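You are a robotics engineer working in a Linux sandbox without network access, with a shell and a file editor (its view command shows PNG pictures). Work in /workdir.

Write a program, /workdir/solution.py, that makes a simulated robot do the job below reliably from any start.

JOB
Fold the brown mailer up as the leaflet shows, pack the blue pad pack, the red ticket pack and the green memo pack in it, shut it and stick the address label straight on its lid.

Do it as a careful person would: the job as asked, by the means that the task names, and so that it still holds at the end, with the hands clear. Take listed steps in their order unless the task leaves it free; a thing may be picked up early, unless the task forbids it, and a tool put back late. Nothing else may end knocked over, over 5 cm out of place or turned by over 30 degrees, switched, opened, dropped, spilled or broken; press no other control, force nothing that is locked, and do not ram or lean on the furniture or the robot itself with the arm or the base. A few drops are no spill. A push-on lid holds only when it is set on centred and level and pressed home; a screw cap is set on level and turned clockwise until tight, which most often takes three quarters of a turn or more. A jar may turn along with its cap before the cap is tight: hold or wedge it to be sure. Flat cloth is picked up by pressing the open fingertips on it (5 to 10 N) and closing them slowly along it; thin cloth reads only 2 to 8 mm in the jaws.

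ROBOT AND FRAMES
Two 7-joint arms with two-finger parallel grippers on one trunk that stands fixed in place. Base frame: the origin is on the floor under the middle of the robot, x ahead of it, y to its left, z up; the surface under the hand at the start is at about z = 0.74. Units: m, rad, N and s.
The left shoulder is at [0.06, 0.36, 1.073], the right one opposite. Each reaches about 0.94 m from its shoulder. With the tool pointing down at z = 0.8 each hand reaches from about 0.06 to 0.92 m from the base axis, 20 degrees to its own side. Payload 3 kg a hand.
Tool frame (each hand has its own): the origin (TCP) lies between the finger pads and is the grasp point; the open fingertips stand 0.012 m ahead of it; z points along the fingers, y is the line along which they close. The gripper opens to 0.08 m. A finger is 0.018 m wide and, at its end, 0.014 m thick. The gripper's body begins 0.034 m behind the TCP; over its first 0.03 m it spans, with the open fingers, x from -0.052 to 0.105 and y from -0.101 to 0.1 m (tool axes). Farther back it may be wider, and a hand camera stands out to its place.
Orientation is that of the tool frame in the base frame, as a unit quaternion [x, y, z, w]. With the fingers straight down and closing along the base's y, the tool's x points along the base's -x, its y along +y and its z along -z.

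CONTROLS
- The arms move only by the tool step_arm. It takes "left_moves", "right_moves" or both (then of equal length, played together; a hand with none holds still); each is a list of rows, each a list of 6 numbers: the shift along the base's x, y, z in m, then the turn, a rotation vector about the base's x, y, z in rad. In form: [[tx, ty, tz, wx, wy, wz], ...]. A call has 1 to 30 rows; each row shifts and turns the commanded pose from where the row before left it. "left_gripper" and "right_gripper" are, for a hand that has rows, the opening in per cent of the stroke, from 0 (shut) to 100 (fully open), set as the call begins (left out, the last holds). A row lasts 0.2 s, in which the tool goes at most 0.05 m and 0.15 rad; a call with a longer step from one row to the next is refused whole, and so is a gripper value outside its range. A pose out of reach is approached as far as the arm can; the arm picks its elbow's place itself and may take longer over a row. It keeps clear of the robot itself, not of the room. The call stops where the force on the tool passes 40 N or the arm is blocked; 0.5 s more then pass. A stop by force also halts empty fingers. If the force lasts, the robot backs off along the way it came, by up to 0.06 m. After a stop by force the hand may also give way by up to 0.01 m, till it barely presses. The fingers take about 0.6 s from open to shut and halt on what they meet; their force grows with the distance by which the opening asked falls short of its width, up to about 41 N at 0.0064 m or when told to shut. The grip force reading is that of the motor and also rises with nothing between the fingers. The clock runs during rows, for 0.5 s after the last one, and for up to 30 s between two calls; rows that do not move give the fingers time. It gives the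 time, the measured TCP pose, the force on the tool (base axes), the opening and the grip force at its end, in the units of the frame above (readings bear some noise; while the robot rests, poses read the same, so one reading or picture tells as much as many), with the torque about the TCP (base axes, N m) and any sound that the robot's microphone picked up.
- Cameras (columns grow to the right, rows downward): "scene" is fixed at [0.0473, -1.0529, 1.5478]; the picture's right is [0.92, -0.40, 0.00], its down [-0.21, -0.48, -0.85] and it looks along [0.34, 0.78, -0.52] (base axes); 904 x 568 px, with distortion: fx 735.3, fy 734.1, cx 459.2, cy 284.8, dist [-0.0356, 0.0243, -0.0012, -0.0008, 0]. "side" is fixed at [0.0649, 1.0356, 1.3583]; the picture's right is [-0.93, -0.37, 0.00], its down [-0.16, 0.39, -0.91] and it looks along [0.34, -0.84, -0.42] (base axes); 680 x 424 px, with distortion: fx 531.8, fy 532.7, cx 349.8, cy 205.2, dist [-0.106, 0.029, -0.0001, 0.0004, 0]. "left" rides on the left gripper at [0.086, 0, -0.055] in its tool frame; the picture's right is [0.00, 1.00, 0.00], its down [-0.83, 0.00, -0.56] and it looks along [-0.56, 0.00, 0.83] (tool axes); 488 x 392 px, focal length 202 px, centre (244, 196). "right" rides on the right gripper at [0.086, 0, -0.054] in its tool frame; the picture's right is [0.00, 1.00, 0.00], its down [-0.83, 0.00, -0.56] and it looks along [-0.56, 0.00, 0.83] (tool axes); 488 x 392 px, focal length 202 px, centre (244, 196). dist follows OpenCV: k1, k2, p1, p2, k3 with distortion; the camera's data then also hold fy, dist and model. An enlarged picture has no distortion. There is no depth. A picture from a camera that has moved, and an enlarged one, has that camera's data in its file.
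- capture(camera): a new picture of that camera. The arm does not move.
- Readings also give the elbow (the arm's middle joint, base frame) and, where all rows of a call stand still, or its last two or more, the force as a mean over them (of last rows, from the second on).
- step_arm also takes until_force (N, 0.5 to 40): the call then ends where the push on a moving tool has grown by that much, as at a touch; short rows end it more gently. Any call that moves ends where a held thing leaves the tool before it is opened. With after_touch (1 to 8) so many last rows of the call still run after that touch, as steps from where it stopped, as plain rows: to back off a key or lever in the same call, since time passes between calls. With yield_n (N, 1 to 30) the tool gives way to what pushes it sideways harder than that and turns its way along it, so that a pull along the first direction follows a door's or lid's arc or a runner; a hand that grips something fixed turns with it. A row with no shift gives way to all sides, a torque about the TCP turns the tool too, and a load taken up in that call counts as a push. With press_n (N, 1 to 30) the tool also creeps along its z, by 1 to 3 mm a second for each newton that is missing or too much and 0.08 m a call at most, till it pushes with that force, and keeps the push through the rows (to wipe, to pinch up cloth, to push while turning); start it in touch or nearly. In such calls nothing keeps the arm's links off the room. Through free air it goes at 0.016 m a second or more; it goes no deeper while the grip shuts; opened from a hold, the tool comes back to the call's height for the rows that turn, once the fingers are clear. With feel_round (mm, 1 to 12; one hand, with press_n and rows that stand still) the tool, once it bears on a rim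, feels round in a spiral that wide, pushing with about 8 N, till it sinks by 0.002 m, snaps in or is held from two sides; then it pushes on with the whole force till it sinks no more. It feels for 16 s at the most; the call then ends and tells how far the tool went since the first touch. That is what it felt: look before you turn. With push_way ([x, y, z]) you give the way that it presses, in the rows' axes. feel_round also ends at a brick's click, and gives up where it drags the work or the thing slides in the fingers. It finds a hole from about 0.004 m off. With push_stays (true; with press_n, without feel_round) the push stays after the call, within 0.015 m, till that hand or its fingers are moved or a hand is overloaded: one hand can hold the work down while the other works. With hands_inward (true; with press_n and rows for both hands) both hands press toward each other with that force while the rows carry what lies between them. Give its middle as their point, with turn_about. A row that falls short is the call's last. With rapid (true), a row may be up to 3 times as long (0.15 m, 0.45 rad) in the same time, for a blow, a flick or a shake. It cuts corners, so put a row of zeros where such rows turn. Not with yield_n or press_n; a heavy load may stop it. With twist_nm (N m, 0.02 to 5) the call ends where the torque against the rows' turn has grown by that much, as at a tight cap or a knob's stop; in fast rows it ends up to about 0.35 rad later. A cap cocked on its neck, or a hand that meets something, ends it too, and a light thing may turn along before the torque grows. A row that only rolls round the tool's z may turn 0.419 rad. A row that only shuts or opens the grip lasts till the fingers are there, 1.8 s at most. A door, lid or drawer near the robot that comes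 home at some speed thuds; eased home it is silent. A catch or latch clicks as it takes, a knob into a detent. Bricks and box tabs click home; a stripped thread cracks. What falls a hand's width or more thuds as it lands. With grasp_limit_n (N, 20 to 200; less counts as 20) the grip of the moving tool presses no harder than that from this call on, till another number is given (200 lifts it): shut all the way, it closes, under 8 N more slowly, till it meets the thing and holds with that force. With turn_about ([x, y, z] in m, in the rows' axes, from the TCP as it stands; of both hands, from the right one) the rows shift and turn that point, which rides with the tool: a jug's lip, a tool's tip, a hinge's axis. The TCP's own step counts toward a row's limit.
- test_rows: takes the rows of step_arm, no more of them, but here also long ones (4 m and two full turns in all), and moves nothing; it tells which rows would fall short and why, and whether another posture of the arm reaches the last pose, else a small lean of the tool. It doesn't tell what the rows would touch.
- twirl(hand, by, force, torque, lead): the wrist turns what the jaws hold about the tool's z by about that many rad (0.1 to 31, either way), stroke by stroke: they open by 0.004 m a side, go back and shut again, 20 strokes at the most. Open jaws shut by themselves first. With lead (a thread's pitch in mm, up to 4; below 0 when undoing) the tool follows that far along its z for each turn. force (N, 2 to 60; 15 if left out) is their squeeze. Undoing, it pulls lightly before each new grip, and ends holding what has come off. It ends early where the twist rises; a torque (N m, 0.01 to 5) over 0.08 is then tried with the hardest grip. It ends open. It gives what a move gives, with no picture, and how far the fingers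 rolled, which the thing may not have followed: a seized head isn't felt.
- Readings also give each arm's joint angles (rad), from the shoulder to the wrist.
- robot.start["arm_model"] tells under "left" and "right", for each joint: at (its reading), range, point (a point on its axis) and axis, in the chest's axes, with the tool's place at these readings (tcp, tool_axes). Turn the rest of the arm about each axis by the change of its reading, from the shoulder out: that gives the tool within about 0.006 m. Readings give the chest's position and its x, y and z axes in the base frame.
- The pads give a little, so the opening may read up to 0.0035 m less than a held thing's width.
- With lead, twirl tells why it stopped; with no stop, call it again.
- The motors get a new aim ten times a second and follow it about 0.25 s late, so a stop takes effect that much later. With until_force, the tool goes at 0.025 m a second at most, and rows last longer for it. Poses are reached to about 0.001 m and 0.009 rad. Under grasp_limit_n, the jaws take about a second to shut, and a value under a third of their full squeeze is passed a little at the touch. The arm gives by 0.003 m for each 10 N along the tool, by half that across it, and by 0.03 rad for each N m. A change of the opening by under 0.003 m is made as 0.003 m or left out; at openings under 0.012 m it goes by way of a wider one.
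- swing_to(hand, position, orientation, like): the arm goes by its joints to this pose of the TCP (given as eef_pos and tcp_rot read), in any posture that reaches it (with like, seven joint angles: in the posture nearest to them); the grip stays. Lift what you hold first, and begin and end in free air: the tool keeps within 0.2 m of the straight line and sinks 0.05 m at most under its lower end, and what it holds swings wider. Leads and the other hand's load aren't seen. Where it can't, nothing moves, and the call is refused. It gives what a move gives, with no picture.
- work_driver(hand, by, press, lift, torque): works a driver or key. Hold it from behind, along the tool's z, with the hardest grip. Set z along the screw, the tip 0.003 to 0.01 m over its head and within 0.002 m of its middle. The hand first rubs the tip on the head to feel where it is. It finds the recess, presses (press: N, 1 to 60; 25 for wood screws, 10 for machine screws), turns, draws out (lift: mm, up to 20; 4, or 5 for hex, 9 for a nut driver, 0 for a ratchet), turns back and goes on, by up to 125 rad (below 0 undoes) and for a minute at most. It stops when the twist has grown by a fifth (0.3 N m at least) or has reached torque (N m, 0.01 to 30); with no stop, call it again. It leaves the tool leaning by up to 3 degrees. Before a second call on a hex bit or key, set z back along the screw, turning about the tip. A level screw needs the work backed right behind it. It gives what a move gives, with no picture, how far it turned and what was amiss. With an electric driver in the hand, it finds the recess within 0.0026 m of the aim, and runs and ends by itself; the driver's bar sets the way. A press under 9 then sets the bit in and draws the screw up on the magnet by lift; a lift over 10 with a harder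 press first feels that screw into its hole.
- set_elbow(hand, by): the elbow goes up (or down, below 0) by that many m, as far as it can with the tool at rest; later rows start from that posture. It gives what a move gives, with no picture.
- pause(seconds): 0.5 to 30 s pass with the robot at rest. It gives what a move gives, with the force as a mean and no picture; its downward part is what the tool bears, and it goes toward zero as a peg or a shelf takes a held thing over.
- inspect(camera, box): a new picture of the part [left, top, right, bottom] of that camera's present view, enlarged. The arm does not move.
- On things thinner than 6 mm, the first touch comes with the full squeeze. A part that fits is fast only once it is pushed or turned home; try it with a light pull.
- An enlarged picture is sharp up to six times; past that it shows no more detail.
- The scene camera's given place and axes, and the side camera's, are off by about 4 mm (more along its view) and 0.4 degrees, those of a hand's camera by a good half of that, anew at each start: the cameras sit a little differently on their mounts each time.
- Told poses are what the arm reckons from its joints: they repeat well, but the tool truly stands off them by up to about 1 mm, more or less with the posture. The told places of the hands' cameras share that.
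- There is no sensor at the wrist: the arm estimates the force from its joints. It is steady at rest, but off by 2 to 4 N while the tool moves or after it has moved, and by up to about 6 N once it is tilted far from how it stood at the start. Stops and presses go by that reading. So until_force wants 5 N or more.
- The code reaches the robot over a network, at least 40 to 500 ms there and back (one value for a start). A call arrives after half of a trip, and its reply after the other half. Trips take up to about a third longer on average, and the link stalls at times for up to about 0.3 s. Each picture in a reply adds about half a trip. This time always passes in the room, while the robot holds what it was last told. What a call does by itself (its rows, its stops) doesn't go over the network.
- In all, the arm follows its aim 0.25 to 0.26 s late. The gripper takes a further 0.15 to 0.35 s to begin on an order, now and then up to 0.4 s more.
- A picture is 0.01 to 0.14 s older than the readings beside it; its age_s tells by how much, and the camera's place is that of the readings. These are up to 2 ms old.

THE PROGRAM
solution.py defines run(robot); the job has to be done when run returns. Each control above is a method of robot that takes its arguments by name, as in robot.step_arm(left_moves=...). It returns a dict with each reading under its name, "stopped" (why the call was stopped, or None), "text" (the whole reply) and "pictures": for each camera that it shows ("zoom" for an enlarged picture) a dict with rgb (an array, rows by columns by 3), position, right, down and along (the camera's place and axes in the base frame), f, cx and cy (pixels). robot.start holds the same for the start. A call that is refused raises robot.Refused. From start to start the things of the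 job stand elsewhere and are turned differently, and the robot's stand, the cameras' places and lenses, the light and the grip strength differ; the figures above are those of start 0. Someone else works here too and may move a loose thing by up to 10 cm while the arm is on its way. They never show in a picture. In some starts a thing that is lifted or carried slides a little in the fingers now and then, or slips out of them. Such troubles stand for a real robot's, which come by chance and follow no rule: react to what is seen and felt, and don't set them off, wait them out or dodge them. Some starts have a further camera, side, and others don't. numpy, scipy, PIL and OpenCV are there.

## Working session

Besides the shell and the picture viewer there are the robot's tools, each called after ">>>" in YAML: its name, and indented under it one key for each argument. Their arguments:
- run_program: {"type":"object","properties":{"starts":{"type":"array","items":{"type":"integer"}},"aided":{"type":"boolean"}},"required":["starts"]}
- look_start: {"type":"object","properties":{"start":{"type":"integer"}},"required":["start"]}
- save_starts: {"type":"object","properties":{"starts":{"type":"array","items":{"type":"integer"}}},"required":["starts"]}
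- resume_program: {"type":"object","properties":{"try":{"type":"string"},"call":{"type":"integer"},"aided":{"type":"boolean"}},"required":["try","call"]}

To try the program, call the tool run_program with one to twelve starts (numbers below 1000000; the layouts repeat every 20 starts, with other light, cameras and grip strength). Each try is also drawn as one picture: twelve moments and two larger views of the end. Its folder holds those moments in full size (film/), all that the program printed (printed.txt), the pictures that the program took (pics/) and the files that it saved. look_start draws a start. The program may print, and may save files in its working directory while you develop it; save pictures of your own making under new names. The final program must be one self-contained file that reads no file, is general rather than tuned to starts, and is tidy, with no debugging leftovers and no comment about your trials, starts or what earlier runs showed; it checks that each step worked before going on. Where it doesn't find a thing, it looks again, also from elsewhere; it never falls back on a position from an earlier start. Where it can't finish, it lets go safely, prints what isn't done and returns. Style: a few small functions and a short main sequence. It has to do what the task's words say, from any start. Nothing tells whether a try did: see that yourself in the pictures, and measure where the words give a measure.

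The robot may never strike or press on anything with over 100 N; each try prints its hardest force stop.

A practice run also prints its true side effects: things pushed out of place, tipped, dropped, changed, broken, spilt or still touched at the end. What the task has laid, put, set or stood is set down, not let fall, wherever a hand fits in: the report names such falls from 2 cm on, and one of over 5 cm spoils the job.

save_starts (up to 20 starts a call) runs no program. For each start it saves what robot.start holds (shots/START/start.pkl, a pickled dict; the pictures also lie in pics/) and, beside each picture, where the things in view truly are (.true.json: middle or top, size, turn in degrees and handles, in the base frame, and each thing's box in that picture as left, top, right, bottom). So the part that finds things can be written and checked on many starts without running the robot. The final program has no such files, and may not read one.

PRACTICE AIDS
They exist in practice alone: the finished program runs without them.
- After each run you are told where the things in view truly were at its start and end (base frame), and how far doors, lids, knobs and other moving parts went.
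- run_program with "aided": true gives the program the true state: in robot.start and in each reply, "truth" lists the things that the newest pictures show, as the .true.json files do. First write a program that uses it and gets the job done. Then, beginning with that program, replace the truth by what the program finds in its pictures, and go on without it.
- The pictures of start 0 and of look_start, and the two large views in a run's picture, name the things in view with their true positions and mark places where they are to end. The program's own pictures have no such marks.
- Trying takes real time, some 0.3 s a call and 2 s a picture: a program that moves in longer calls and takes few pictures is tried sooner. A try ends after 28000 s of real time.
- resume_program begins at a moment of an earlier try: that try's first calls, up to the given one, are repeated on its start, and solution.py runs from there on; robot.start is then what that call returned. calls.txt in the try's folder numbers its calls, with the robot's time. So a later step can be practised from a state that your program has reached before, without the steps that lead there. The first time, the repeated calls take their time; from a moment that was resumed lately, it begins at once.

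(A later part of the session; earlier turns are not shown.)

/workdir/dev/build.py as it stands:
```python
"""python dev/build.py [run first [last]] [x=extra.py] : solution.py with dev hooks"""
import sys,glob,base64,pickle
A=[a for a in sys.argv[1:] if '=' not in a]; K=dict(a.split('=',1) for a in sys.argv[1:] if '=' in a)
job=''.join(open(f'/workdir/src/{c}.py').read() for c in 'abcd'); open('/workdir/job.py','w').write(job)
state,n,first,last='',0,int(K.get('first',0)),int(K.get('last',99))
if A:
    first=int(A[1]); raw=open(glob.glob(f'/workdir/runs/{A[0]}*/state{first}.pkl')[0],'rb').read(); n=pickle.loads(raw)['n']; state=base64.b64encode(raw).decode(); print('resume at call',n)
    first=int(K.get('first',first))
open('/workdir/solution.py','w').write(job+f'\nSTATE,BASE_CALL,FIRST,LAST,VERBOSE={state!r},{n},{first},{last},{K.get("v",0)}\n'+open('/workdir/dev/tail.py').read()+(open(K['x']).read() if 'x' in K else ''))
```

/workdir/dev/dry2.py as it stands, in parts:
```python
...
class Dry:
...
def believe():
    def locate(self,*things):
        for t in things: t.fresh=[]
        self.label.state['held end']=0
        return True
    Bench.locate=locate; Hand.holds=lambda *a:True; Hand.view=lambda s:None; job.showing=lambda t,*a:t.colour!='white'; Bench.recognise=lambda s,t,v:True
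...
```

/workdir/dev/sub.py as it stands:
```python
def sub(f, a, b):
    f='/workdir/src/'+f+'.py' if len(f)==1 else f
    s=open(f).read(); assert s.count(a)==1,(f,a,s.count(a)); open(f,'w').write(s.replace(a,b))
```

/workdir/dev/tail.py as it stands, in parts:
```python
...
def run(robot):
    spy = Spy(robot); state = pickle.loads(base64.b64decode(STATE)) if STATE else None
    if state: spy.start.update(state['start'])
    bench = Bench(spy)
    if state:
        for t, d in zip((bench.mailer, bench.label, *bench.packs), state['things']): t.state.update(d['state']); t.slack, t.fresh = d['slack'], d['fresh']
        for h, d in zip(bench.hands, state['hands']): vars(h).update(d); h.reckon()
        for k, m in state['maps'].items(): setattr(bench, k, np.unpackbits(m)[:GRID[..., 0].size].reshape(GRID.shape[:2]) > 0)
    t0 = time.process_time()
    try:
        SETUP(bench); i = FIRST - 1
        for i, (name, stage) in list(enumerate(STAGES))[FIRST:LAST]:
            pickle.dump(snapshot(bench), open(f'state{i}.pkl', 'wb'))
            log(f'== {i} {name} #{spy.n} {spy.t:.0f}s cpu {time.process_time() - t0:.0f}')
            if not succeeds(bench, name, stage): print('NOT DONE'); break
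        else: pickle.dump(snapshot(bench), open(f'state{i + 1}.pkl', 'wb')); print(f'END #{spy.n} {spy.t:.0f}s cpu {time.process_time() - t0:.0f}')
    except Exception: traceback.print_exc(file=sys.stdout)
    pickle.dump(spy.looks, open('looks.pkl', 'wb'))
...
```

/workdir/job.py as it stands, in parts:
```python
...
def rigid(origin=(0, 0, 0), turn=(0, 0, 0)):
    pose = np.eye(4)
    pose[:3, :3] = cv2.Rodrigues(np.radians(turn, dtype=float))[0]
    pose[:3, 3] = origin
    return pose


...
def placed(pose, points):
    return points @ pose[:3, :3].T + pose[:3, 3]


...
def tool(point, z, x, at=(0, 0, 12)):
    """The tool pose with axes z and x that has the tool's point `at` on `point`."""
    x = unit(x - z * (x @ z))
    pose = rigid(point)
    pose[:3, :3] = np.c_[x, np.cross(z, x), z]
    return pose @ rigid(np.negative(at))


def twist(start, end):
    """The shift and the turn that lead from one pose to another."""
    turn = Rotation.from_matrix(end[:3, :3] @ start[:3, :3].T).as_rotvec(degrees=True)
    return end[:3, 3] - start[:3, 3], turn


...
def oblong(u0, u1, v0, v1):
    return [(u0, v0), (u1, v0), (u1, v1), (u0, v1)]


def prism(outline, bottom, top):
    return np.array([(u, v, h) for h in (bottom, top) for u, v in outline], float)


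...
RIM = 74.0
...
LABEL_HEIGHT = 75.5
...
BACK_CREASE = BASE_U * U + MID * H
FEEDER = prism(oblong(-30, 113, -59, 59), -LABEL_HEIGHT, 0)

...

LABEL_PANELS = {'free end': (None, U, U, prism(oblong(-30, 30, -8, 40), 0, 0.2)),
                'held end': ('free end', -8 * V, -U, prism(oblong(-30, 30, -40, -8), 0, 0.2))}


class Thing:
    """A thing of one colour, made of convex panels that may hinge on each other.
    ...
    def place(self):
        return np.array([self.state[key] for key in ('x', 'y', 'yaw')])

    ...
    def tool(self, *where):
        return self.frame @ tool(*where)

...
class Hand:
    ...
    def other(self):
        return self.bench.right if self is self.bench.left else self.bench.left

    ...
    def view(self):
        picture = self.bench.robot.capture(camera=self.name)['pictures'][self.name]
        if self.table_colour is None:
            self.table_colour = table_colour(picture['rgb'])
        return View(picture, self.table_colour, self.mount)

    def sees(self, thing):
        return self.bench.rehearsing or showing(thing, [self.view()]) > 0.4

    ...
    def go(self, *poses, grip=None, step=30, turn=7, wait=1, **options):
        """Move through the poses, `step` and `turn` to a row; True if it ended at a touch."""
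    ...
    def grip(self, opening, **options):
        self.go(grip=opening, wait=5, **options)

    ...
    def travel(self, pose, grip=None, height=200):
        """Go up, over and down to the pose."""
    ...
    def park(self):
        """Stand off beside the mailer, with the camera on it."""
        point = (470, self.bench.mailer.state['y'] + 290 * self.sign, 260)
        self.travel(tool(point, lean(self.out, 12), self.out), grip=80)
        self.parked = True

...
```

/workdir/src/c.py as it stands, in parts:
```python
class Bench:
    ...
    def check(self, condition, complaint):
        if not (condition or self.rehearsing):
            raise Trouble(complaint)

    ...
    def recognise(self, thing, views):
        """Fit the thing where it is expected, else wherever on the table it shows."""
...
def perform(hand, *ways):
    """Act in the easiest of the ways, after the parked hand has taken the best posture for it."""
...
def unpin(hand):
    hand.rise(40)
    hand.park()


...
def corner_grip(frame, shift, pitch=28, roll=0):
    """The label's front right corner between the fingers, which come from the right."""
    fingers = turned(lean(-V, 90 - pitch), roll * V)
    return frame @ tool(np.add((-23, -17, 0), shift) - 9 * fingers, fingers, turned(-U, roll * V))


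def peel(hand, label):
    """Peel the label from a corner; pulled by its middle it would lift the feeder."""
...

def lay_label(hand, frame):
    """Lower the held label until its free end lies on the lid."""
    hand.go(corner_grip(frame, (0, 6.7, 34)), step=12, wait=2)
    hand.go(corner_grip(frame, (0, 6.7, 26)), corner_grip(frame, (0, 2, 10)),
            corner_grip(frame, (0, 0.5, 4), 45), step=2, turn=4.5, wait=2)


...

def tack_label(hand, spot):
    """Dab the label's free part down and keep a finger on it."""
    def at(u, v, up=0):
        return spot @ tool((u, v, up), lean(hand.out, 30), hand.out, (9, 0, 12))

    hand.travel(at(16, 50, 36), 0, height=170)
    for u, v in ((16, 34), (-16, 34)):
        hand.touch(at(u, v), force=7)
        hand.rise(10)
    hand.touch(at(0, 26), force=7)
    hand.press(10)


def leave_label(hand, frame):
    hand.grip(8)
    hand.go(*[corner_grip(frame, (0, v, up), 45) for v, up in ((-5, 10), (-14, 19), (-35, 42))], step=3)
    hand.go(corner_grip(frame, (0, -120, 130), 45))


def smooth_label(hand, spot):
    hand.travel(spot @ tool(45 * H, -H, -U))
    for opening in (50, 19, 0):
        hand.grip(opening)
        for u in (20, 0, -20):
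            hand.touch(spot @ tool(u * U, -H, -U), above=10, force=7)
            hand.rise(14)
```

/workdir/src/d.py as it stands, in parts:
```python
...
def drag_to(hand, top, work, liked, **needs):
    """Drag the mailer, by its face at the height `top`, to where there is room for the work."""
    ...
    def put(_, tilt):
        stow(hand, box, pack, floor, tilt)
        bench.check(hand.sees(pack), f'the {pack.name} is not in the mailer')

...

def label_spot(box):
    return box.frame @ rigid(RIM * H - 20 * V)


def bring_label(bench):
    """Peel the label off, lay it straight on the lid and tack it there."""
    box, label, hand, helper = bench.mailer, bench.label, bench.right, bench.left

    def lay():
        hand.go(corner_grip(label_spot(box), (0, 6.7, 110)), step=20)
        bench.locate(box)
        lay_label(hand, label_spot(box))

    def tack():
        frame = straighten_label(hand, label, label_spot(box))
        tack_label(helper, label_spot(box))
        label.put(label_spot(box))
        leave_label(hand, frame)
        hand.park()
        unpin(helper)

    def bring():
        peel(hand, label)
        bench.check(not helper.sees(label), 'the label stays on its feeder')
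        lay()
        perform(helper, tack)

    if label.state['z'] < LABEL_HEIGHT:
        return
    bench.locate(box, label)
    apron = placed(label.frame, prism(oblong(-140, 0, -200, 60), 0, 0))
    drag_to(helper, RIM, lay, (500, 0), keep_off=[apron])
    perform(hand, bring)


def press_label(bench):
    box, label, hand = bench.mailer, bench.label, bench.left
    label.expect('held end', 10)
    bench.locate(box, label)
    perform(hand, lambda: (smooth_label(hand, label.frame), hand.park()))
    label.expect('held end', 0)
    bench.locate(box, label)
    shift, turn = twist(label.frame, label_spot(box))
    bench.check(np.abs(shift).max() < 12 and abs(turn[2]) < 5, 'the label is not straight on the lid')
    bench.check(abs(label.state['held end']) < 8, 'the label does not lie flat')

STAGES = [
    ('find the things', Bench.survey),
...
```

```bash
cd /workdir; python - <<'EOF'
import sys; sys.path.insert(0,'dev'); from sub import sub
sub('a','''LABEL_PANELS = {'free end': (None, U, U, prism(oblong(-30, 30, -8, 40), 0, 0.2)),
                'held end': ('free end', -8 * V, -U, prism(oblong(-30, 30, -40, -8), 0, 0.2))}
''','''LABEL_PANELS = {'slope': (None, LABEL_CORNER, -U, prism(oblong(-30, 30, -40, 40), 0, 0.2))}
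''')
sub('a',"FEEDER = prism","LABEL_CORNER = -23 * U - 17 * V\nFEEDER = prism")
sub('c',"np.add((-23, -17, 0), shift) - 9","LABEL_CORNER + shift - 9")
s=open('src/c.py').read()
a=s.index("def lay_label("); b=s.index("def tack_label(")
s=s[:a]+'''def label_spot(box):
    return box.frame @ rigid(RIM * H - 20 * V)


def hover(frame):
    return corner_grip(frame, (0, 6.7, 48))


def straighten_label(hand, label, box):
    """See how the label hangs over the lid and turn it straight; returns the frame for the grip.

    This has to come before the label touches the lid, where it begins to stick.
    """
    bench, frame = hand.bench, label_spot(box)
    hand.other.travel(frame @ tool(85 * V + 115 * H, -H, V), 80)
    for _ in range(0 if bench.rehearsing else 4):
        hanging = copy(label)
        hanging.state = dict(label.state, slope=33)
        hanging.slack = dict(label.slack, z=3, pitch=4, slope=5)
        hanging.put(frame @ rigid((0, 2.7, 48)))
        bench.check(bench.recognise(hanging, [hand.other.view()]), 'the label is not in the fingers')
        off = rigid((*hanging.place[:2], 0), hanging.state['yaw'] * H)
        wanted = label_spot(box) @ rigid((0, 2.7, -RIM))
        shift, turn = twist(off, wanted)
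        if np.linalg.norm(shift) < 3 and abs(turn[2]) < 0.8:
            break
        frame = wanted @ np.linalg.inv(off) @ frame
        hand.go(hover(frame), step=5)
    return frame


def lay_label(hand, frame):
    """Lower the held label until its free end lies on the lid."""
    hand.go(corner_grip(frame, (0, 6.7, 34)), corner_grip(frame, (0, 6.7, 26)), corner_grip(frame, (0, 2, 10)),
            corner_grip(frame, (0, 0.5, 4), 45), step=2, turn=4.5, wait=2)


'''+s[b:]
s=s.replace("        hanging.put(frame @ rigid((0, 2.7, 48)))\n","        hanging.put(label_spot(box) @ rigid((0, 2.7, 48)))\n")
open('src/c.py','w').write(s)
s=open('src/d.py').read()
a=s.index("def label_spot("); b=s.index("STAGES = [")
s=s[:a]+'''def bring_label(bench):
    """Peel the label off, lay it straight on the lid and tack it there."""
    box, label, hand, helper = bench.mailer, bench.label, bench.right, bench.left

    def carry_over():
        hand.go(rigid(60 * H) @ hover(label_spot(box)), step=20)
        bench.locate(box)
        hand.go(hover(label_spot(box)), step=12, wait=2)

    def lay():
        frame = straighten_label(hand, label, box)
        lay_label(hand, frame)
        label.put(label_spot(box))
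        tack_label(helper, label.frame)
        leave_label(hand, frame)
        hand.park()
        unpin(helper)

    def bring():
        peel(hand, label)
        bench.check(not helper.sees(label), 'the label stays on its feeder')
        carry_over()
        perform(helper, lay)

    if label.state['z'] < LABEL_HEIGHT:
        return
    bench.locate(box, label)
    apron = placed(label.frame, prism(oblong(-140, 0, -200, 60), 0, 0))
    drag_to(helper, RIM, lambda: (carry_over(), lay_label(hand, label_spot(box))), (500, 0), keep_off=[apron])
    perform(hand, bring)


def press_label(bench):
    box, label, hand = bench.mailer, bench.label, bench.left
    bench.locate(box, label)
    perform(hand, lambda: (smooth_label(hand, label.frame), hand.park()))
    bench.locate(box, label)
    shift, turn = twist(label.frame, label_spot(box))
    bench.check(np.abs(shift).max() < 15 and abs(turn[2]) < 5, 'the label is not straight on the lid')
    bench.check(box.state['lid'] > 86, 'the lid has come open')


'''+s[b:]
open('src/d.py','w').write(s)
sub('/workdir/dev/tail.py',"""f" bend{thing.state['held end']:.0f}\"""","""f" slope{thing.state['slope']:.0f} pitch{thing.state['pitch']:.0f} z{thing.state['z']:.0f}\"""")
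sub('/workdir/dev/tail.py',"t.state.update(d['state']); t.slack, t.fresh = d['slack'], d['fresh']","t.state.update(d['state']); t.slack, t.fresh = d['slack'], d['fresh']")
sub('/workdir/dev/dry2.py',"\n        self.label.state['held end']=0","")
EOF
python dev/build.py 070 10 v=1
```

```text
resume at call 430
```

>>> resume_program:
  try: "070_start18"
  call: 430
  aided: true

```text
start 18: the program ran to its end; ended at 1172 s after 78 calls; force stops 0; side effects: none; picture: runs/072_start18/film.png
truly, at the start (base frame, m): brown mailer middle [0.395, -0.028, 0.741], turned -95.0 degrees; blue pad pack middle [0.601, 0.227, 0.748], turned -161.0 degrees; brown mailer inside top [0.399, -0.029, 0.743], turned -95.0 degrees; red ticket pack middle [0.578, 0.139, 0.748], turned 178.0 degrees; green memo pack middle [0.365, 0.236, 0.748], turned -151.0 degrees; address label middle [0.562, -0.269, 0.816], turned -122.0 degrees; label feeder middle [0.606, -0.298, 0.777], turned -122.0 degrees; brown mailer right lid wing middle [0.558, -0.14, 0.741], turned to 0.0 degrees (shut 90.0, open 0.0); brown mailer right back ear middle [0.472, -0.138, 0.741], turned to 0.0 degrees (shut 90.0, open 0.0); brown mailer tuck flap middle [0.648, -0.049, 0.741], turned to -0.0 degrees (shut 90.0, open 0.0); brown mailer lid middle [0.567, -0.043, 0.741], turned to -0.0 degrees (shut 90.0, open 0.0); brown mailer left inner wall middle [0.411, 0.167, 0.741], turned to -0.0 degrees (shut 90.0, open 0.0); brown mailer back wall middle [0.482, -0.036, 0.741], turned to -0.0 degrees (shut 90.0, open 0.0); brown mailer left wall top middle [0.408, 0.129, 0.741], turned to -0.0 degrees (shut 90.0, open 0.0); brown mailer right wall top middle [0.382, -0.186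, 0.741], turned to -0.0 degrees (shut 90.0, open 0.0); brown mailer right outer wall middle [0.385, -0.147, 0.741], turned to -0.0 degrees (shut 90.0, open 0.0)
truly, at the end (base frame, m): brown mailer middle [0.498, -0.02, 0.741], turned -91.0 degrees; blue pad pack middle [0.498, -0.023, 0.751], turned -90.0 degrees; red ticket pack middle [0.498, -0.022, 0.767], turned -89.0 degrees; green memo pack middle [0.497, -0.023, 0.783], turned -90.0 degrees; address label middle [0.5, -0.046, 0.812], turned -89.0 degrees; label feeder middle [0.606, -0.298, 0.777], turned -122.0 degrees; brown mailer left wall top middle [0.498, 0.061, 0.813], turned to 86.2 degrees (shut 90.0, open 0.0); brown mailer right wall top middle [0.497, -0.1, 0.813], turned to 88.9 degrees (shut 90.0, open 0.0); brown mailer left outer wall middle [0.498, 0.064, 0.777], turned to 89.6 degrees (shut 90.0, open 0.0); brown mailer right outer wall middle [0.497, -0.103, 0.777], turned to 89.6 degrees (shut 90.0, open 0.0); brown mailer left inner wall middle [0.498, 0.057, 0.778], turned to 93.2 degrees (shut 90.0, open 0.0); brown mailer right inner wall middle [0.497, -0.096, 0.778], turned to 90.5 degrees (shut 90.0, open 0.0); brown mailer right lid wing middle [0.499, -0.089, 0.784], turned to 95.9 degrees (shut 90.0, open 0.0); brown mailer left lid wing middle [0.501, 0.047, 0.785], turned to 101.5 degrees (shut 90.0, open 0.0); brown mailer lid middle [0.498, -0.02, 0.81], turned to 91.5 degrees (shut 90.0, open 0.0); brown mailer front wall middle [0.446, -0.019, 0.777], turned to 89.3 degrees (shut 90.0, open 0.0)
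truly, parts that move: brown mailer right lid wing turns from 90 (shut) to 0 (open) degrees: 0 at the start, 0 to 96 on the way, 95.9 at the end; brown mailer right back ear turns from 90 (shut) to 0 (open) degrees: 0 at the start, 0 to 0 on the way, 0 at the end; brown mailer tuck flap turns from 90 (shut) to 0 (open) degrees: -0 at the start, -0 to 111.6 on the way, 88.1 at the end; brown mailer lid turns from 90 (shut) to 0 (open) degrees: -0 at the start, -56.6 to 91.5 on the way, 91.5 at the end; brown mailer left inner wall turns from 90 (shut) to 0 (open) degrees: -0 at the start, -0 to 93.2 on the way, 93.2 at the end; brown mailer back wall turns from 90 (shut) to 0 (open) degrees: -0 at the start, -0 to 91.1 on the way, 91 at the end; brown mailer left wall top turns from 90 (shut) to 0 (open) degrees: -0 at the start, -0 to 86.6 on the way, 86.2 at the end; brown mailer right wall top turns from 90 (shut) to 0 (open) degrees: -0 at the start, -0 to 89 on the way, 88.9 at the end
== 10 lay the label on the lid #430 1018s cpu 0
 #432 1018s bring_label brown [496.8 -18.7  -0.3] q1.00 s0.98 err[-0.2  0.3 -0.3] rwing=101/96 rtop=84/89 rinner=96/90
 #432 1018s bring_label white [ 560.8 -270.1  -32.4] q0.95 s1.00 err[-1.2 -1.1 -0.4] slope0 pitch0 z76
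 #434 1018s locate_all brown [496.7 -18.7  -0.3] q1.00 s0.98 err[-0.3  0.3 -0.3] rwing=101/96 rtop=84/89 rinner=96/90
 #434 1018s locate_all white [ 560.8 -270.1  -32.3] q0.94 s1.00 err[-1.2 -1.1 -0.3] slope0 pitch0 z76
  place [498.7   1.3  -0.3]
 #438 1029s peel white [ 562.  -268.5  -31.8] q0.68 s1.00 err[0.  0.5 0.2] slope0 pitch0 z76
 #447 1050s carry_over brown [497.9 -18.6  -0.2] q1.00 s0.96 err[ 0.9  0.4 -0.2] rwing=101/96 rtop=84/89 rinner=96/90
 #451 1057s straighten_label white [499.1 -36.1  -5.5] q0.74 s1.00 err[-0.9  4.9  0.5] tilt33 slope31 pitch-0 z121
 #453 1058s straighten_label white [498.1 -34.6  -1.5] q0.68 s0.92 err[ 0.1  5.4 -0.5] tilt33 slope31 pitch1 z121
 #455 1060s straighten_label white [497.4 -36.8   0.6] q0.67 s0.92 err[-0.6  5.2 -0.4] tilt33 slope31 pitch1 z120
== 11 press the label down #472 1105s cpu 3
 #474 1105s press_label brown [497.  -18.8  -0.5] q1.00 s0.80 err[0.  0.2 0.5] rwing=101/96 rtop=84/89 rinner=96/90
 #474 1105s press_label white [498.6 -48.7   1.4] q0.90 s1.00 err[-0.4 -2.7  0.4] tilt3 slope0 pitch0 z74
 #508 1171s press_label brown [497.4 -19.2  -0.5] q1.00 s0.79 err[-0.6  0.8  0.5] rwing=101/96 rtop=84/89 rinner=96/90
 #508 1171s press_label white [499.1 -49.3   1.4] q0.86 s1.00 err[-0.9 -3.3  0.4] tilt3 slope0 pitch0 z74
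END #508 1171s cpu 4
```

```bash
cd /workdir; python - <<'EOF'
import sys; sys.path.insert(0,'dev'); from sub import sub
s=open('src/c.py').read()
a=s.index("    bench, frame = hand.bench, label_spot(box)"); b=s.index("def lay_label(")
s=s[:a]+'''    bench, frame = hand.bench, label_spot(box)
    hand.other.travel(frame @ tool(85 * V + 115 * H, -H, V), 80)
    wanted = frame @ rigid(HOVER)
    for _ in range(0 if bench.rehearsing else 4):
        hanging = Thing(label.name, label.colour, label.panels)
        hanging.put(wanted)
        hanging.state['slope'] = 33
        hanging.slack.update(z=3, pitch=4, slope=5)
        bench.check(bench.recognise(hanging, [hand.other.view()]), 'the label is not in the fingers')
        found = rigid((*hanging.place[:2], wanted[2, 3]), hanging.state['yaw'] * H)
        shift, turn = twist(found, wanted)
        if np.linalg.norm(shift) < 3 and abs(turn[2]) < 0.8:
            break
        frame = wanted @ np.linalg.inv(found) @ frame
        hand.go(corner_grip(frame, HOVER), step=5)
    return frame


'''+s[b:]
s=s.replace('''def hover(frame):
    return corner_grip(frame, (0, 6.7, 48))


''','')
open('src/c.py','w').write(s)
sub('a',"FEEDER = prism","HOVER = 6.7 * V + 48 * H\nFEEDER = prism")
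sub('d',"rigid(60 * H) @ hover(label_spot(box))","corner_grip(label_spot(box), HOVER + 60 * H)")
sub('d',"hand.go(hover(label_spot(box)),","hand.go(corner_grip(label_spot(box), HOVER),")
EOF
python dev/build.py
```

```text
(no output)
```

>>> run_program:
  starts: [0,4,9,17]
  aided: true

```text
start 0: the program ran to its end; ended at 865 s after 375 calls; force stops 3, the hardest at 62 N; side effects: none; picture: runs/073_start0/film.png
truly, at the start (base frame, m): brown mailer middle [0.363, -0.102, 0.741], turned -110.0 degrees; blue pad pack middle [0.436, 0.201, 0.748], turned 97.0 degrees; brown mailer inside top [0.367, -0.104, 0.743], turned -110.0 degrees; red ticket pack middle [0.605, 0.192, 0.748], turned 84.0 degrees; green memo pack middle [0.326, 0.205, 0.748], turned 75.0 degrees; address label middle [0.532, -0.34, 0.816], turned -80.0 degrees; label feeder middle [0.584, -0.33, 0.777], turned -80.0 degrees; brown mailer right lid wing middle [0.492, -0.253, 0.741], turned to 0.0 degrees (shut 90.0, open 0.0); brown mailer lid middle [0.526, -0.161, 0.741], turned to -0.0 degrees (shut 90.0, open 0.0); brown mailer right back ear middle [0.409, -0.228, 0.741], turned to 0.0 degrees (shut 90.0, open 0.0); brown mailer tuck flap middle [0.602, -0.189, 0.741], turned to -0.0 degrees (shut 90.0, open 0.0); brown mailer back wall middle [0.445, -0.132, 0.741], turned to -0.0 degrees (shut 90.0, open 0.0); brown mailer left lid wing middle [0.558, -0.068, 0.741], turned to 0.0 degrees (shut 90.0, open 0.0); brown mailer right outer wall middle [0.323, -0.214, 0.741], turned to -0.0 degrees (shut 90.0, open 0.0); brown mailer left back ear middle [0.479, -0.035, 0.741], turned to 0.0 degrees (shut 90.0, open 0.0); brown mailer right wall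 top middle [0.31, -0.251, 0.741], turned to -0.0 degrees (shut 90.0, open 0.0)
truly, at the end (base frame, m): brown mailer middle [0.53, 0.076, 0.741], turned -105.0 degrees; blue pad pack middle [0.721, 0.251, 0.748], turned -179.0 degrees; brown mailer inside top [0.534, 0.075, 0.743], turned -105.0 degrees; red ticket pack middle [0.574, 0.25, 0.748], turned 1.0 degrees; green memo pack middle [0.326, 0.209, 0.748], turned 67.0 degrees; address label middle [0.532, -0.34, 0.816], turned -80.0 degrees; brown mailer right lid wing middle [0.557, -0.033, 0.862], turned to -1.4 degrees (shut 90.0, open 0.0); label feeder middle [0.584, -0.33, 0.777], turned -80.0 degrees; brown mailer right wall top middle [0.509, -0.002, 0.813], turned to 81.8 degrees (shut 90.0, open 0.0); brown mailer left lid wing middle [0.608, 0.156, 0.862], turned to -1.3 degrees (shut 90.0, open 0.0); brown mailer left wall top middle [0.551, 0.153, 0.813], turned to 90.2 degrees (shut 90.0, open 0.0); brown mailer tuck flap middle [0.579, 0.062, 0.944], turned to 8.5 degrees (shut 90.0, open 0.0); brown mailer right outer wall middle [0.509, -0.005, 0.777], turned to 89.7 degrees (shut 90.0, open 0.0); brown mailer right back ear middle [0.537, -0.009, 0.776], turned to 89.5 degrees (shut 90.0, open 0.0); brown mailer left front ear middle [0.524, 0.16, 0.775], turned to 89.5 degrees (shut 90.0, open 0.0); brown mailer right inner wall middle [0.51, 0.002, 0.779], turned to 97.6 degrees (shut 90.0, open 0.0)
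truly, parts that move: brown mailer right lid wing turns from 90 (shut) to 0 (open) degrees: 0 at the start, -13 to 0.1 on the way, -1.4 at the end; brown mailer lid turns from 90 (shut) to 0 (open) degrees: -0 at the start, -1.8 to 12.9 on the way, -0.9 at the end; brown mailer right back ear turns from 90 (shut) to 0 (open) degrees: 0 at the start, -24.2 to 165 on the way, 89.5 at the end; brown mailer tuck flap turns from 90 (shut) to 0 (open) degrees: -0 at the start, -0 to 23.8 on the way, 8.5 at the end; brown mailer back wall turns from 90 (shut) to 0 (open) degrees: -0 at the start, -0 to 146.7 on the way, 89.5 at the end; brown mailer left lid wing turns from 90 (shut) to 0 (open) degrees: 0 at the start, -1.4 to 0.3 on the way, -1.3 at the end; brown mailer right outer wall turns from 90 (shut) to 0 (open) degrees: -0 at the start, -0 to 90.4 on the way, 89.7 at the end; brown mailer left back ear turns from 90 (shut) to 0 (open) degrees: 0 at the start, -24.2 to 152.3 on the way, 89.5 at the end
 #45 94s fetch green NOT FOUND [323.4 203.6  75.3] q0.72 s0.25 err[-2.6 -1.4  0.3]
 #48 103s fetch green NOT FOUND [323.4 203.6  75.3] q0.72 s0.25 err[-2.6 -1.4  0.3]
make room: cannot find the green memo pack
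   #228 lock_side stopped in row 5 (left hand): the held thing left the tool; the commanded pose is now the  []
   #293 lock_side stopped in row 5 (right hand): the held thing left the tool; the commanded pose is now the []
close the right side: the right side wall did not lock
   #352 hold_side stopped in row 5 (left hand): the force on the tool passed its limit at 50 N (the readings []
fold the right wing: left hand: stopped in row 5 (left hand): the force on the tool passed its limit at 50 N (the readings are from after the stop); the commanded pose is
   #362 hold_side stopped in row 6 (left hand): the force on the tool passed its limit at 62 N (the readings []
fold the right wing: left hand: stopped in row 6 (left hand): the force on the tool passed its limit at 62 N (the readings are from after the stop); the commanded pose is
   #372 hold_side stopped in row 5 (left hand): the force on the tool passed its limit at 40 N (the readings []
fold the right wing: left hand: stopped in row 5 (left hand): the force on the tool passed its limit at 40 N (the readings are from after the stop); the commanded pose is
NOT DONE

start 4: the program ran to its end; ended at 522 s after 215 calls; force stops 1, the hardest at 40 N; side effects: none; picture: runs/073_start4/film.png
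truly, at the start (base frame, m): brown mailer middle [0.526, 0.002, 0.741], turned -77.0 degrees; blue pad pack middle [0.634, 0.336, 0.748], turned -149.0 degrees; brown mailer inside top [0.529, 0.003, 0.743], turned -77.0 degrees; red ticket pack middle [0.63, 0.238, 0.748], turned 179.0 degrees; green memo pack middle [0.443, 0.35, 0.748], turned -125.0 degrees; address label middle [0.632, -0.226, 0.816], turned -82.0 degrees; brown mailer right wall top middle [0.562, -0.151, 0.741], turned to -0.0 degrees (shut 90.0, open 0.0); brown mailer right outer wall middle [0.553, -0.114, 0.741], turned to -0.0 degrees (shut 90.0, open 0.0); brown mailer right front ear middle [0.466, -0.117, 0.741], turned to -0.0 degrees (shut 90.0, open 0.0); brown mailer right inner wall middle [0.57, -0.188, 0.741], turned to -0.0 degrees (shut 90.0, open 0.0); label feeder middle [0.685, -0.219, 0.777], turned -82.0 degrees; brown mailer right back ear middle [0.632, -0.078, 0.741], turned to 0.0 degrees (shut 90.0, open 0.0); brown mailer front wall middle [0.441, -0.017, 0.741], turned to 0.0 degrees (shut 90.0, open 0.0); brown mailer left inner wall middle [0.481, 0.193, 0.741], turned to -0.0 degrees (shut 90.0, open 0.0); brown mailer back wall middle [0.61, 0.022, 0.741], turned to -0.0 degrees (shut 90.0, open 0.0); brown mailer left wall top middle [0.49, 0.156, 0.741], turned to -0.0 degrees (shut 90.0, open 0.0)
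truly, at the end (base frame, m): brown mailer middle [0.487, -0.048, 0.741], turned -90.0 degrees; blue pad pack middle [0.634, 0.336, 0.748], turned -149.0 degrees; brown mailer inside top [0.491, -0.048, 0.743], turned -90.0 degrees; red ticket pack middle [0.63, 0.238, 0.748], turned 179.0 degrees; green memo pack middle [0.443, 0.35, 0.748], turned -125.0 degrees; address label middle [0.632, -0.226, 0.816], turned -82.0 degrees; brown mailer right lid wing middle [0.553, -0.146, 0.861], turned to 0.3 degrees (shut 90.0, open 0.0); brown mailer left lid wing middle [0.555, 0.05, 0.861], turned to -1.3 degrees (shut 90.0, open 0.0); brown mailer left wall top middle [0.487, 0.079, 0.801], turned to 49.3 degrees (shut 90.0, open 0.0); brown mailer left inner wall middle [0.487, 0.045, 0.812], turned to 64.7 degrees (shut 90.0, open 0.0); brown mailer right inner wall middle [0.485, -0.244, 0.742], turned to 0.3 degrees (shut 90.0, open 0.0); brown mailer right wall top middle [0.486, -0.206, 0.742], turned to -0.1 degrees (shut 90.0, open 0.0); brown mailer right front ear middle [0.43, -0.15, 0.775], turned to -0.7 degrees (shut 90.0, open 0.0); brown mailer left outer wall middle [0.487, 0.058, 0.769], turned to 51.5 degrees (shut 90.0, open 0.0); brown mailer right back ear middle [0.545, -0.151, 0.775], turned to -8.5 degrees (shut 90.0, open 0.0); brown mailer tuck flap middle [0.562, -0.048, 0.942], turned to 7.2 degrees (shut 90.0, open 0.0)
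truly, parts that move: brown mailer right wall top turns from 90 (shut) to 0 (open) degrees: -0 at the start, -0.4 to 1 on the way, -0.1 at the end; brown mailer right outer wall turns from 90 (shut) to 0 (open) degrees: -0 at the start, -0 to 2.8 on the way, 0.3 at the end; brown mailer right front ear turns from 90 (shut) to 0 (open) degrees: -0 at the start, -9.4 to -0 on the way, -0.7 at the end; brown mailer right inner wall turns from 90 (shut) to 0 (open) degrees: -0 at the start, -0 to 0.6 on the way, 0.3 at the end; brown mailer right back ear turns from 90 (shut) to 0 (open) degrees: 0 at the start, -24.1 to 0.3 on the way, -8.5 at the end; brown mailer front wall turns from 90 (shut) to 0 (open) degrees: 0 at the start, 0 to 139.6 on the way, 83.1 at the end; brown mailer left inner wall turns from 90 (shut) to 0 (open) degrees: -0 at the start, -0 to 119.3 on the way, 64.7 at the end; brown mailer back wall turns from 90 (shut) to 0 (open) degrees: -0 at the start, -0 to 146.6 on the way, 82.8 at the end
 #10 14s locate_all green NOT FOUND [442.5 349.8  54.9] q0.83 s0.29 err[-0.5 -0.2 -0.1]
 #18 42s locate_all green NOT FOUND [442.1 349.5  54.2] q0.39 s0.29 err[-0.9 -0.5 -0.8]
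   #40 drag stopped in row 3 (left hand): the force on the tool passed its limit at 40 N (the readings []
raise the front wall: left hand: stopped in row 3 (left hand): the force on the tool passed its limit at 40 N (the readings are from after the stop); the commanded pose i
   #186 lock_side stopped in row 5 (left hand): the held thing left the tool; the commanded pose is now the  []
close the left side: the left side wall did not lock
 #201 485s locate_all blue NOT FOUND [633.  335.2  31.3] q0.96 s0.25 err[-1.  -0.8  0.3]
 #201 485s locate_all green NOT FOUND [442.5 349.4  54.5] q0.53 s-0.21 err[-0.5 -0.6 -0.5]
 #207 503s locate_all blue NOT FOUND [633.  335.2  31.3] q0.95 s0.25 err[-1.  -0.8  0.3]
close the left side: cannot find the blue pad pack
 #209 503s locate_all green NOT FOUND [442.5 349.4  54.5] q0.48 s-0.29 err[-0.5 -0.6 -0.5]
 #215 522s locate_all green NOT FOUND [442.5 349.4  54.5] q0.73 s0.04 err[-0.5 -0.6 -0.5]
close the left side: cannot find the green memo pack
NOT DONE

start 9: the program ran to its end; ended at 689 s after 285 calls; force stops 1, the hardest at 40 N; side effects: none; picture: runs/073_start9/film.png
truly, at the start (base frame, m): brown mailer middle [0.481, 0.087, 0.741], turned -123.0 degrees; blue pad pack middle [0.679, 0.35, 0.748], turned 148.0 degrees; brown mailer inside top [0.484, 0.085, 0.743], turned -123.0 degrees; red ticket pack middle [0.698, 0.238, 0.748], turned 9.0 degrees; green memo pack middle [0.413, 0.321, 0.748], turned 123.0 degrees; address label middle [0.647, -0.212, 0.816], turned -119.0 degrees; brown mailer right back ear middle [0.497, -0.046, 0.741], turned to 0.0 degrees (shut 90.0, open 0.0); brown mailer left front ear middle [0.465, 0.22, 0.741], turned to -0.0 degrees (shut 90.0,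 open 0.0); brown mailer right outer wall middle [0.416, -0.013, 0.741], turned to -0.0 degrees (shut 90.0, open 0.0); brown mailer right wall top middle [0.395, -0.045, 0.741], turned to -0.0 degrees (shut 90.0, open 0.0); brown mailer left inner wall middle [0.587, 0.251, 0.741], turned to -0.0 degrees (shut 90.0, open 0.0); brown mailer right lid wing middle [0.572, -0.089, 0.741], turned to 0.0 degrees (shut 90.0, open 0.0); brown mailer right inner wall middle [0.375, -0.077, 0.741], turned to -0.0 degrees (shut 90.0, open 0.0); brown mailer left wall top middle [0.567, 0.22, 0.741], turned to -0.0 degrees (shut 90.0, open 0.0); brown mailer back wall middle [0.554, 0.04, 0.741], turned to -0.0 degrees (shut 90.0, open 0.0); brown mailer left outer wall middle [0.546, 0.187, 0.741], turned to -0.0 degrees (shut 90.0, open 0.0)
truly, at the end (base frame, m): brown mailer middle [0.521, -0.02, 0.741], turned -90.0 degrees; blue pad pack middle [0.679, 0.35, 0.748], turned 148.0 degrees; brown mailer inside top [0.525, -0.02, 0.743], turned -90.0 degrees; red ticket pack middle [0.735, 0.217, 0.748], turned -89.0 degrees; green memo pack middle [0.51, 0.385, 0.748], turned -179.0 degrees; address label middle [0.647, -0.212, 0.816], turned -119.0 degrees; brown mailer right lid wing middle [0.577, -0.118, 0.862], turned to 0.1 degrees (shut 90.0, open 0.0); brown mailer left lid wing middle [0.577, 0.078, 0.862], turned to -1.2 degrees (shut 90.0, open 0.0); brown mailer right inner wall middle [0.522, -0.216, 0.742], turned to 0.2 degrees (shut 90.0, open 0.0); brown mailer left wall top middle [0.521, 0.06, 0.813], turned to 90.4 degrees (shut 90.0, open 0.0); brown mailer right front ear middle [0.469, -0.123, 0.776], turned to -0.8 degrees (shut 90.0, open 0.0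); brown mailer right wall top middle [0.521, -0.178, 0.742], turned to -0.1 degrees (shut 90.0, open 0.0); brown mailer tuck flap middle [0.576, -0.02, 0.944], turned to 9.4 degrees (shut 90.0, open 0.0); brown mailer left outer wall middle [0.521, 0.063, 0.777], turned to 89.6 degrees (shut 90.0, open 0.0); brown mailer left front ear middle [0.492, 0.06, 0.776], turned to 89.5 degrees (shut 90.0, open 0.0); brown mailer right back ear middle [0.577, -0.123, 0.775], turned to -8.1 degrees (shut 90.0, open 0.0)
truly, parts that move: brown mailer right back ear turns from 90 (shut) to 0 (open) degrees: 0 at the start, -24.5 to 0.1 on the way, -8.1 at the end; brown mailer left front ear turns from 90 (shut) to 0 (open) degrees: -0 at the start, -7.8 to 154.6 on the way, 89.5 at the end; brown mailer right outer wall turns from 90 (shut) to 0 (open) degrees: -0 at the start, -0 to 2.8 on the way, 0.2 at the end; brown mailer right wall top turns from 90 (shut) to 0 (open) degrees: -0 at the start, -0.4 to 1 on the way, -0.1 at the end; brown mailer left inner wall turns from 90 (shut) to 0 (open) degrees: -0 at the start, -0 to 111.3 on the way, 89 at the end; brown mailer right lid wing turns from 90 (shut) to 0 (open) degrees: 0 at the start, 0 to 0.1 on the way, 0.1 at the end; brown mailer right inner wall turns from 90 (shut) to 0 (open) degrees: -0 at the start, -0 to 0.5 on the way, 0.2 at the end; brown mailer left wall top turns from 90 (shut) to 0 (open) degrees: -0 at the start, -0 to 91.4 on the way, 90.4 at the end
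close the left side: the fold "left back ear" stands at 107 degrees
   #217 lock_side stopped in row 4 (left hand): the held thing left the tool; the commanded pose is now the  []
close the left side: left hand: stopped in row 21 (left hand): the force on the tool passed its limit at 40 N (the readings are from after the stop); the commanded pose i
 #230 547s locate_all green NOT FOUND [506.9 419.8   5. ] q0.63 s0.17 err[-3.1 34.8  4. ]
 #240 574s hold_front brown NOT FOUND [521.1 -19.8   0.4] q0.23 s0.20 err[-1.9  1.2  0.4] back=77/89 tuck=0/6 lfe=85/90 louter=0/90 ltop=0/90 rbe=0/-8
close the left side: the left side wall did not lock
NOT DONE

start 17: the program ran to its end; ended at 215 s after 98 calls; force stops 0; side effects: none; picture: runs/073_start17/film.png
truly, at the start (base frame, m): brown mailer middle [0.378, -0.078, 0.741], turned -77.0 degrees; blue pad pack middle [0.481, 0.238, 0.748], turned 97.0 degrees; brown mailer inside top [0.382, -0.077, 0.743], turned -77.0 degrees; red ticket pack middle [0.626, 0.241, 0.748], turned -139.0 degrees; green memo pack middle [0.359, 0.246, 0.748], turned -127.0 degrees; address label middle [0.51, -0.332, 0.816], turned -68.0 degrees; label feeder middle [0.559, -0.312, 0.777], turned -68.0 degrees; brown mailer right lid wing middle [0.568, -0.133, 0.741], turned to 0.0 degrees (shut 90.0, open 0.0); mailer leaflet middle [0.821, -0.083, 0.873], turned -80.0 degrees; brown mailer right back ear middle [0.485, -0.158, 0.741], turned to 0.0 degrees (shut 90.0, open 0.0); brown mailer lid middle [0.546, -0.038, 0.741], turned to -0.0 degrees (shut 90.0, open 0.0); brown mailer tuck flap middle [0.625, -0.019, 0.741], turned to -0.0 degrees (shut 90.0, open 0.0); brown mailer right inner wall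 middle [0.424, -0.268, 0.741], turned to -0.0 degrees (shut 90.0, open 0.0); brown mailer right wall top middle [0.415, -0.231, 0.741], turned to -0.0 degrees (shut 90.0, open 0.0); brown mailer back wall middle [0.463, -0.057, 0.741], turned to -0.0 degrees (shut 90.0, open 0.0); brown mailer right outer wall middle [0.406, -0.193, 0.741], turned to -0.0 degrees (shut 90.0, open 0.0)
truly, at the end (base frame, m): brown mailer middle [0.378, -0.078, 0.741], turned -77.0 degrees; blue pad pack middle [0.736, 0.25, 0.748], turned 112.0 degrees; brown mailer inside top [0.382, -0.077, 0.743], turned -77.0 degrees; red ticket pack middle [0.523, 0.31, 0.748], turned 180.0 degrees; green memo pack middle [0.359, 0.246, 0.748], turned -127.0 degrees; address label middle [0.51, -0.332, 0.816], turned -68.0 degrees; label feeder middle [0.559, -0.312, 0.777], turned -68.0 degrees; brown mailer right inner wall middle [0.424, -0.268, 0.741], turned to -0.0 degrees (shut 90.0, open 0.0); brown mailer right wall top middle [0.415, -0.231, 0.741], turned to -0.0 degrees (shut 90.0, open 0.0); brown mailer left lid wing middle [0.522, 0.058, 0.741], turned to 0.0 degrees (shut 90.0, open 0.0); brown mailer left inner wall middle [0.333, 0.113, 0.741], turned to -0.0 degrees (shut 90.0, open 0.0); brown mailer left back ear middle [0.437, 0.042, 0.741], turned to 0.0 degrees (shut 90.0, open 0.0); brown mailer left wall top middle [0.341, 0.076, 0.741], turned to -0.0 degrees (shut 90.0, open 0.0); brown mailer right outer wall middle [0.406, -0.193, 0.741], turned to -0.0 degrees (shut 90.0, open 0.0); brown mailer left outer wall middle [0.35, 0.038, 0.741], turned to -0.0 degrees (shut 90.0, open 0.0); brown mailer right back ear middle [0.485, -0.158, 0.741], turned to 0.0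 degrees (shut 90.0, open 0.0)
truly, parts that move: brown mailer right lid wing turns from 90 (shut) to 0 (open) degrees: 0 at the start, 0 to 0 on the way, 0 at the end; brown mailer right back ear turns from 90 (shut) to 0 (open) degrees: 0 at the start, 0 to 0 on the way, 0 at the end; brown mailer lid turns from 90 (shut) to 0 (open) degrees: -0 at the start, -0 to -0 on the way, -0 at the end; brown mailer tuck flap turns from 90 (shut) to 0 (open) degrees: -0 at the start, -0 to -0 on the way, -0 at the end; brown mailer right inner wall turns from 90 (shut) to 0 (open) degrees: -0 at the start, -0 to -0 on the way, -0 at the end; brown mailer right wall top turns from 90 (shut) to 0 (open) degrees: -0 at the start, -0 to -0 on the way, -0 at the end; brown mailer back wall turns from 90 (shut) to 0 (open) degrees: -0 at the start, -0 to -0 on the way, -0 at the end; brown mailer right outer wall turns from 90 (shut) to 0 (open) degrees: -0 at the start, -0 to -0 on the way, -0 at the end
 #43 96s fetch green NOT FOUND [357.7 244.1  52.9] q0.87 s0.17 err[-1.3 -1.9 -0.1]
 #46 104s fetch green NOT FOUND [357.7 244.1  52.9] q0.87 s0.17 err[-1.3 -1.9 -0.1]
make room: cannot find the green memo pack
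 #67 146s fetch green NOT FOUND [357.1 243.7  52.9] q0.86 s0.21 err[-1.9 -2.3 -0.1]
 #70 154s fetch green NOT FOUND [357.1 243.7  52.9] q0.86 s0.21 err[-1.9 -2.3 -0.1]
make room: cannot find the green memo pack
 #92 198s fetch green NOT FOUND [357.2 243.8  53. ] q0.85 s0.21 err[-1.8 -2.2 -0. ]
 #95 206s fetch green NOT FOUND [357.2 243.8  53. ] q0.85 s0.21 err[-1.8 -2.2 -0. ]
make room: cannot find the green memo pack
NOT DONE
```

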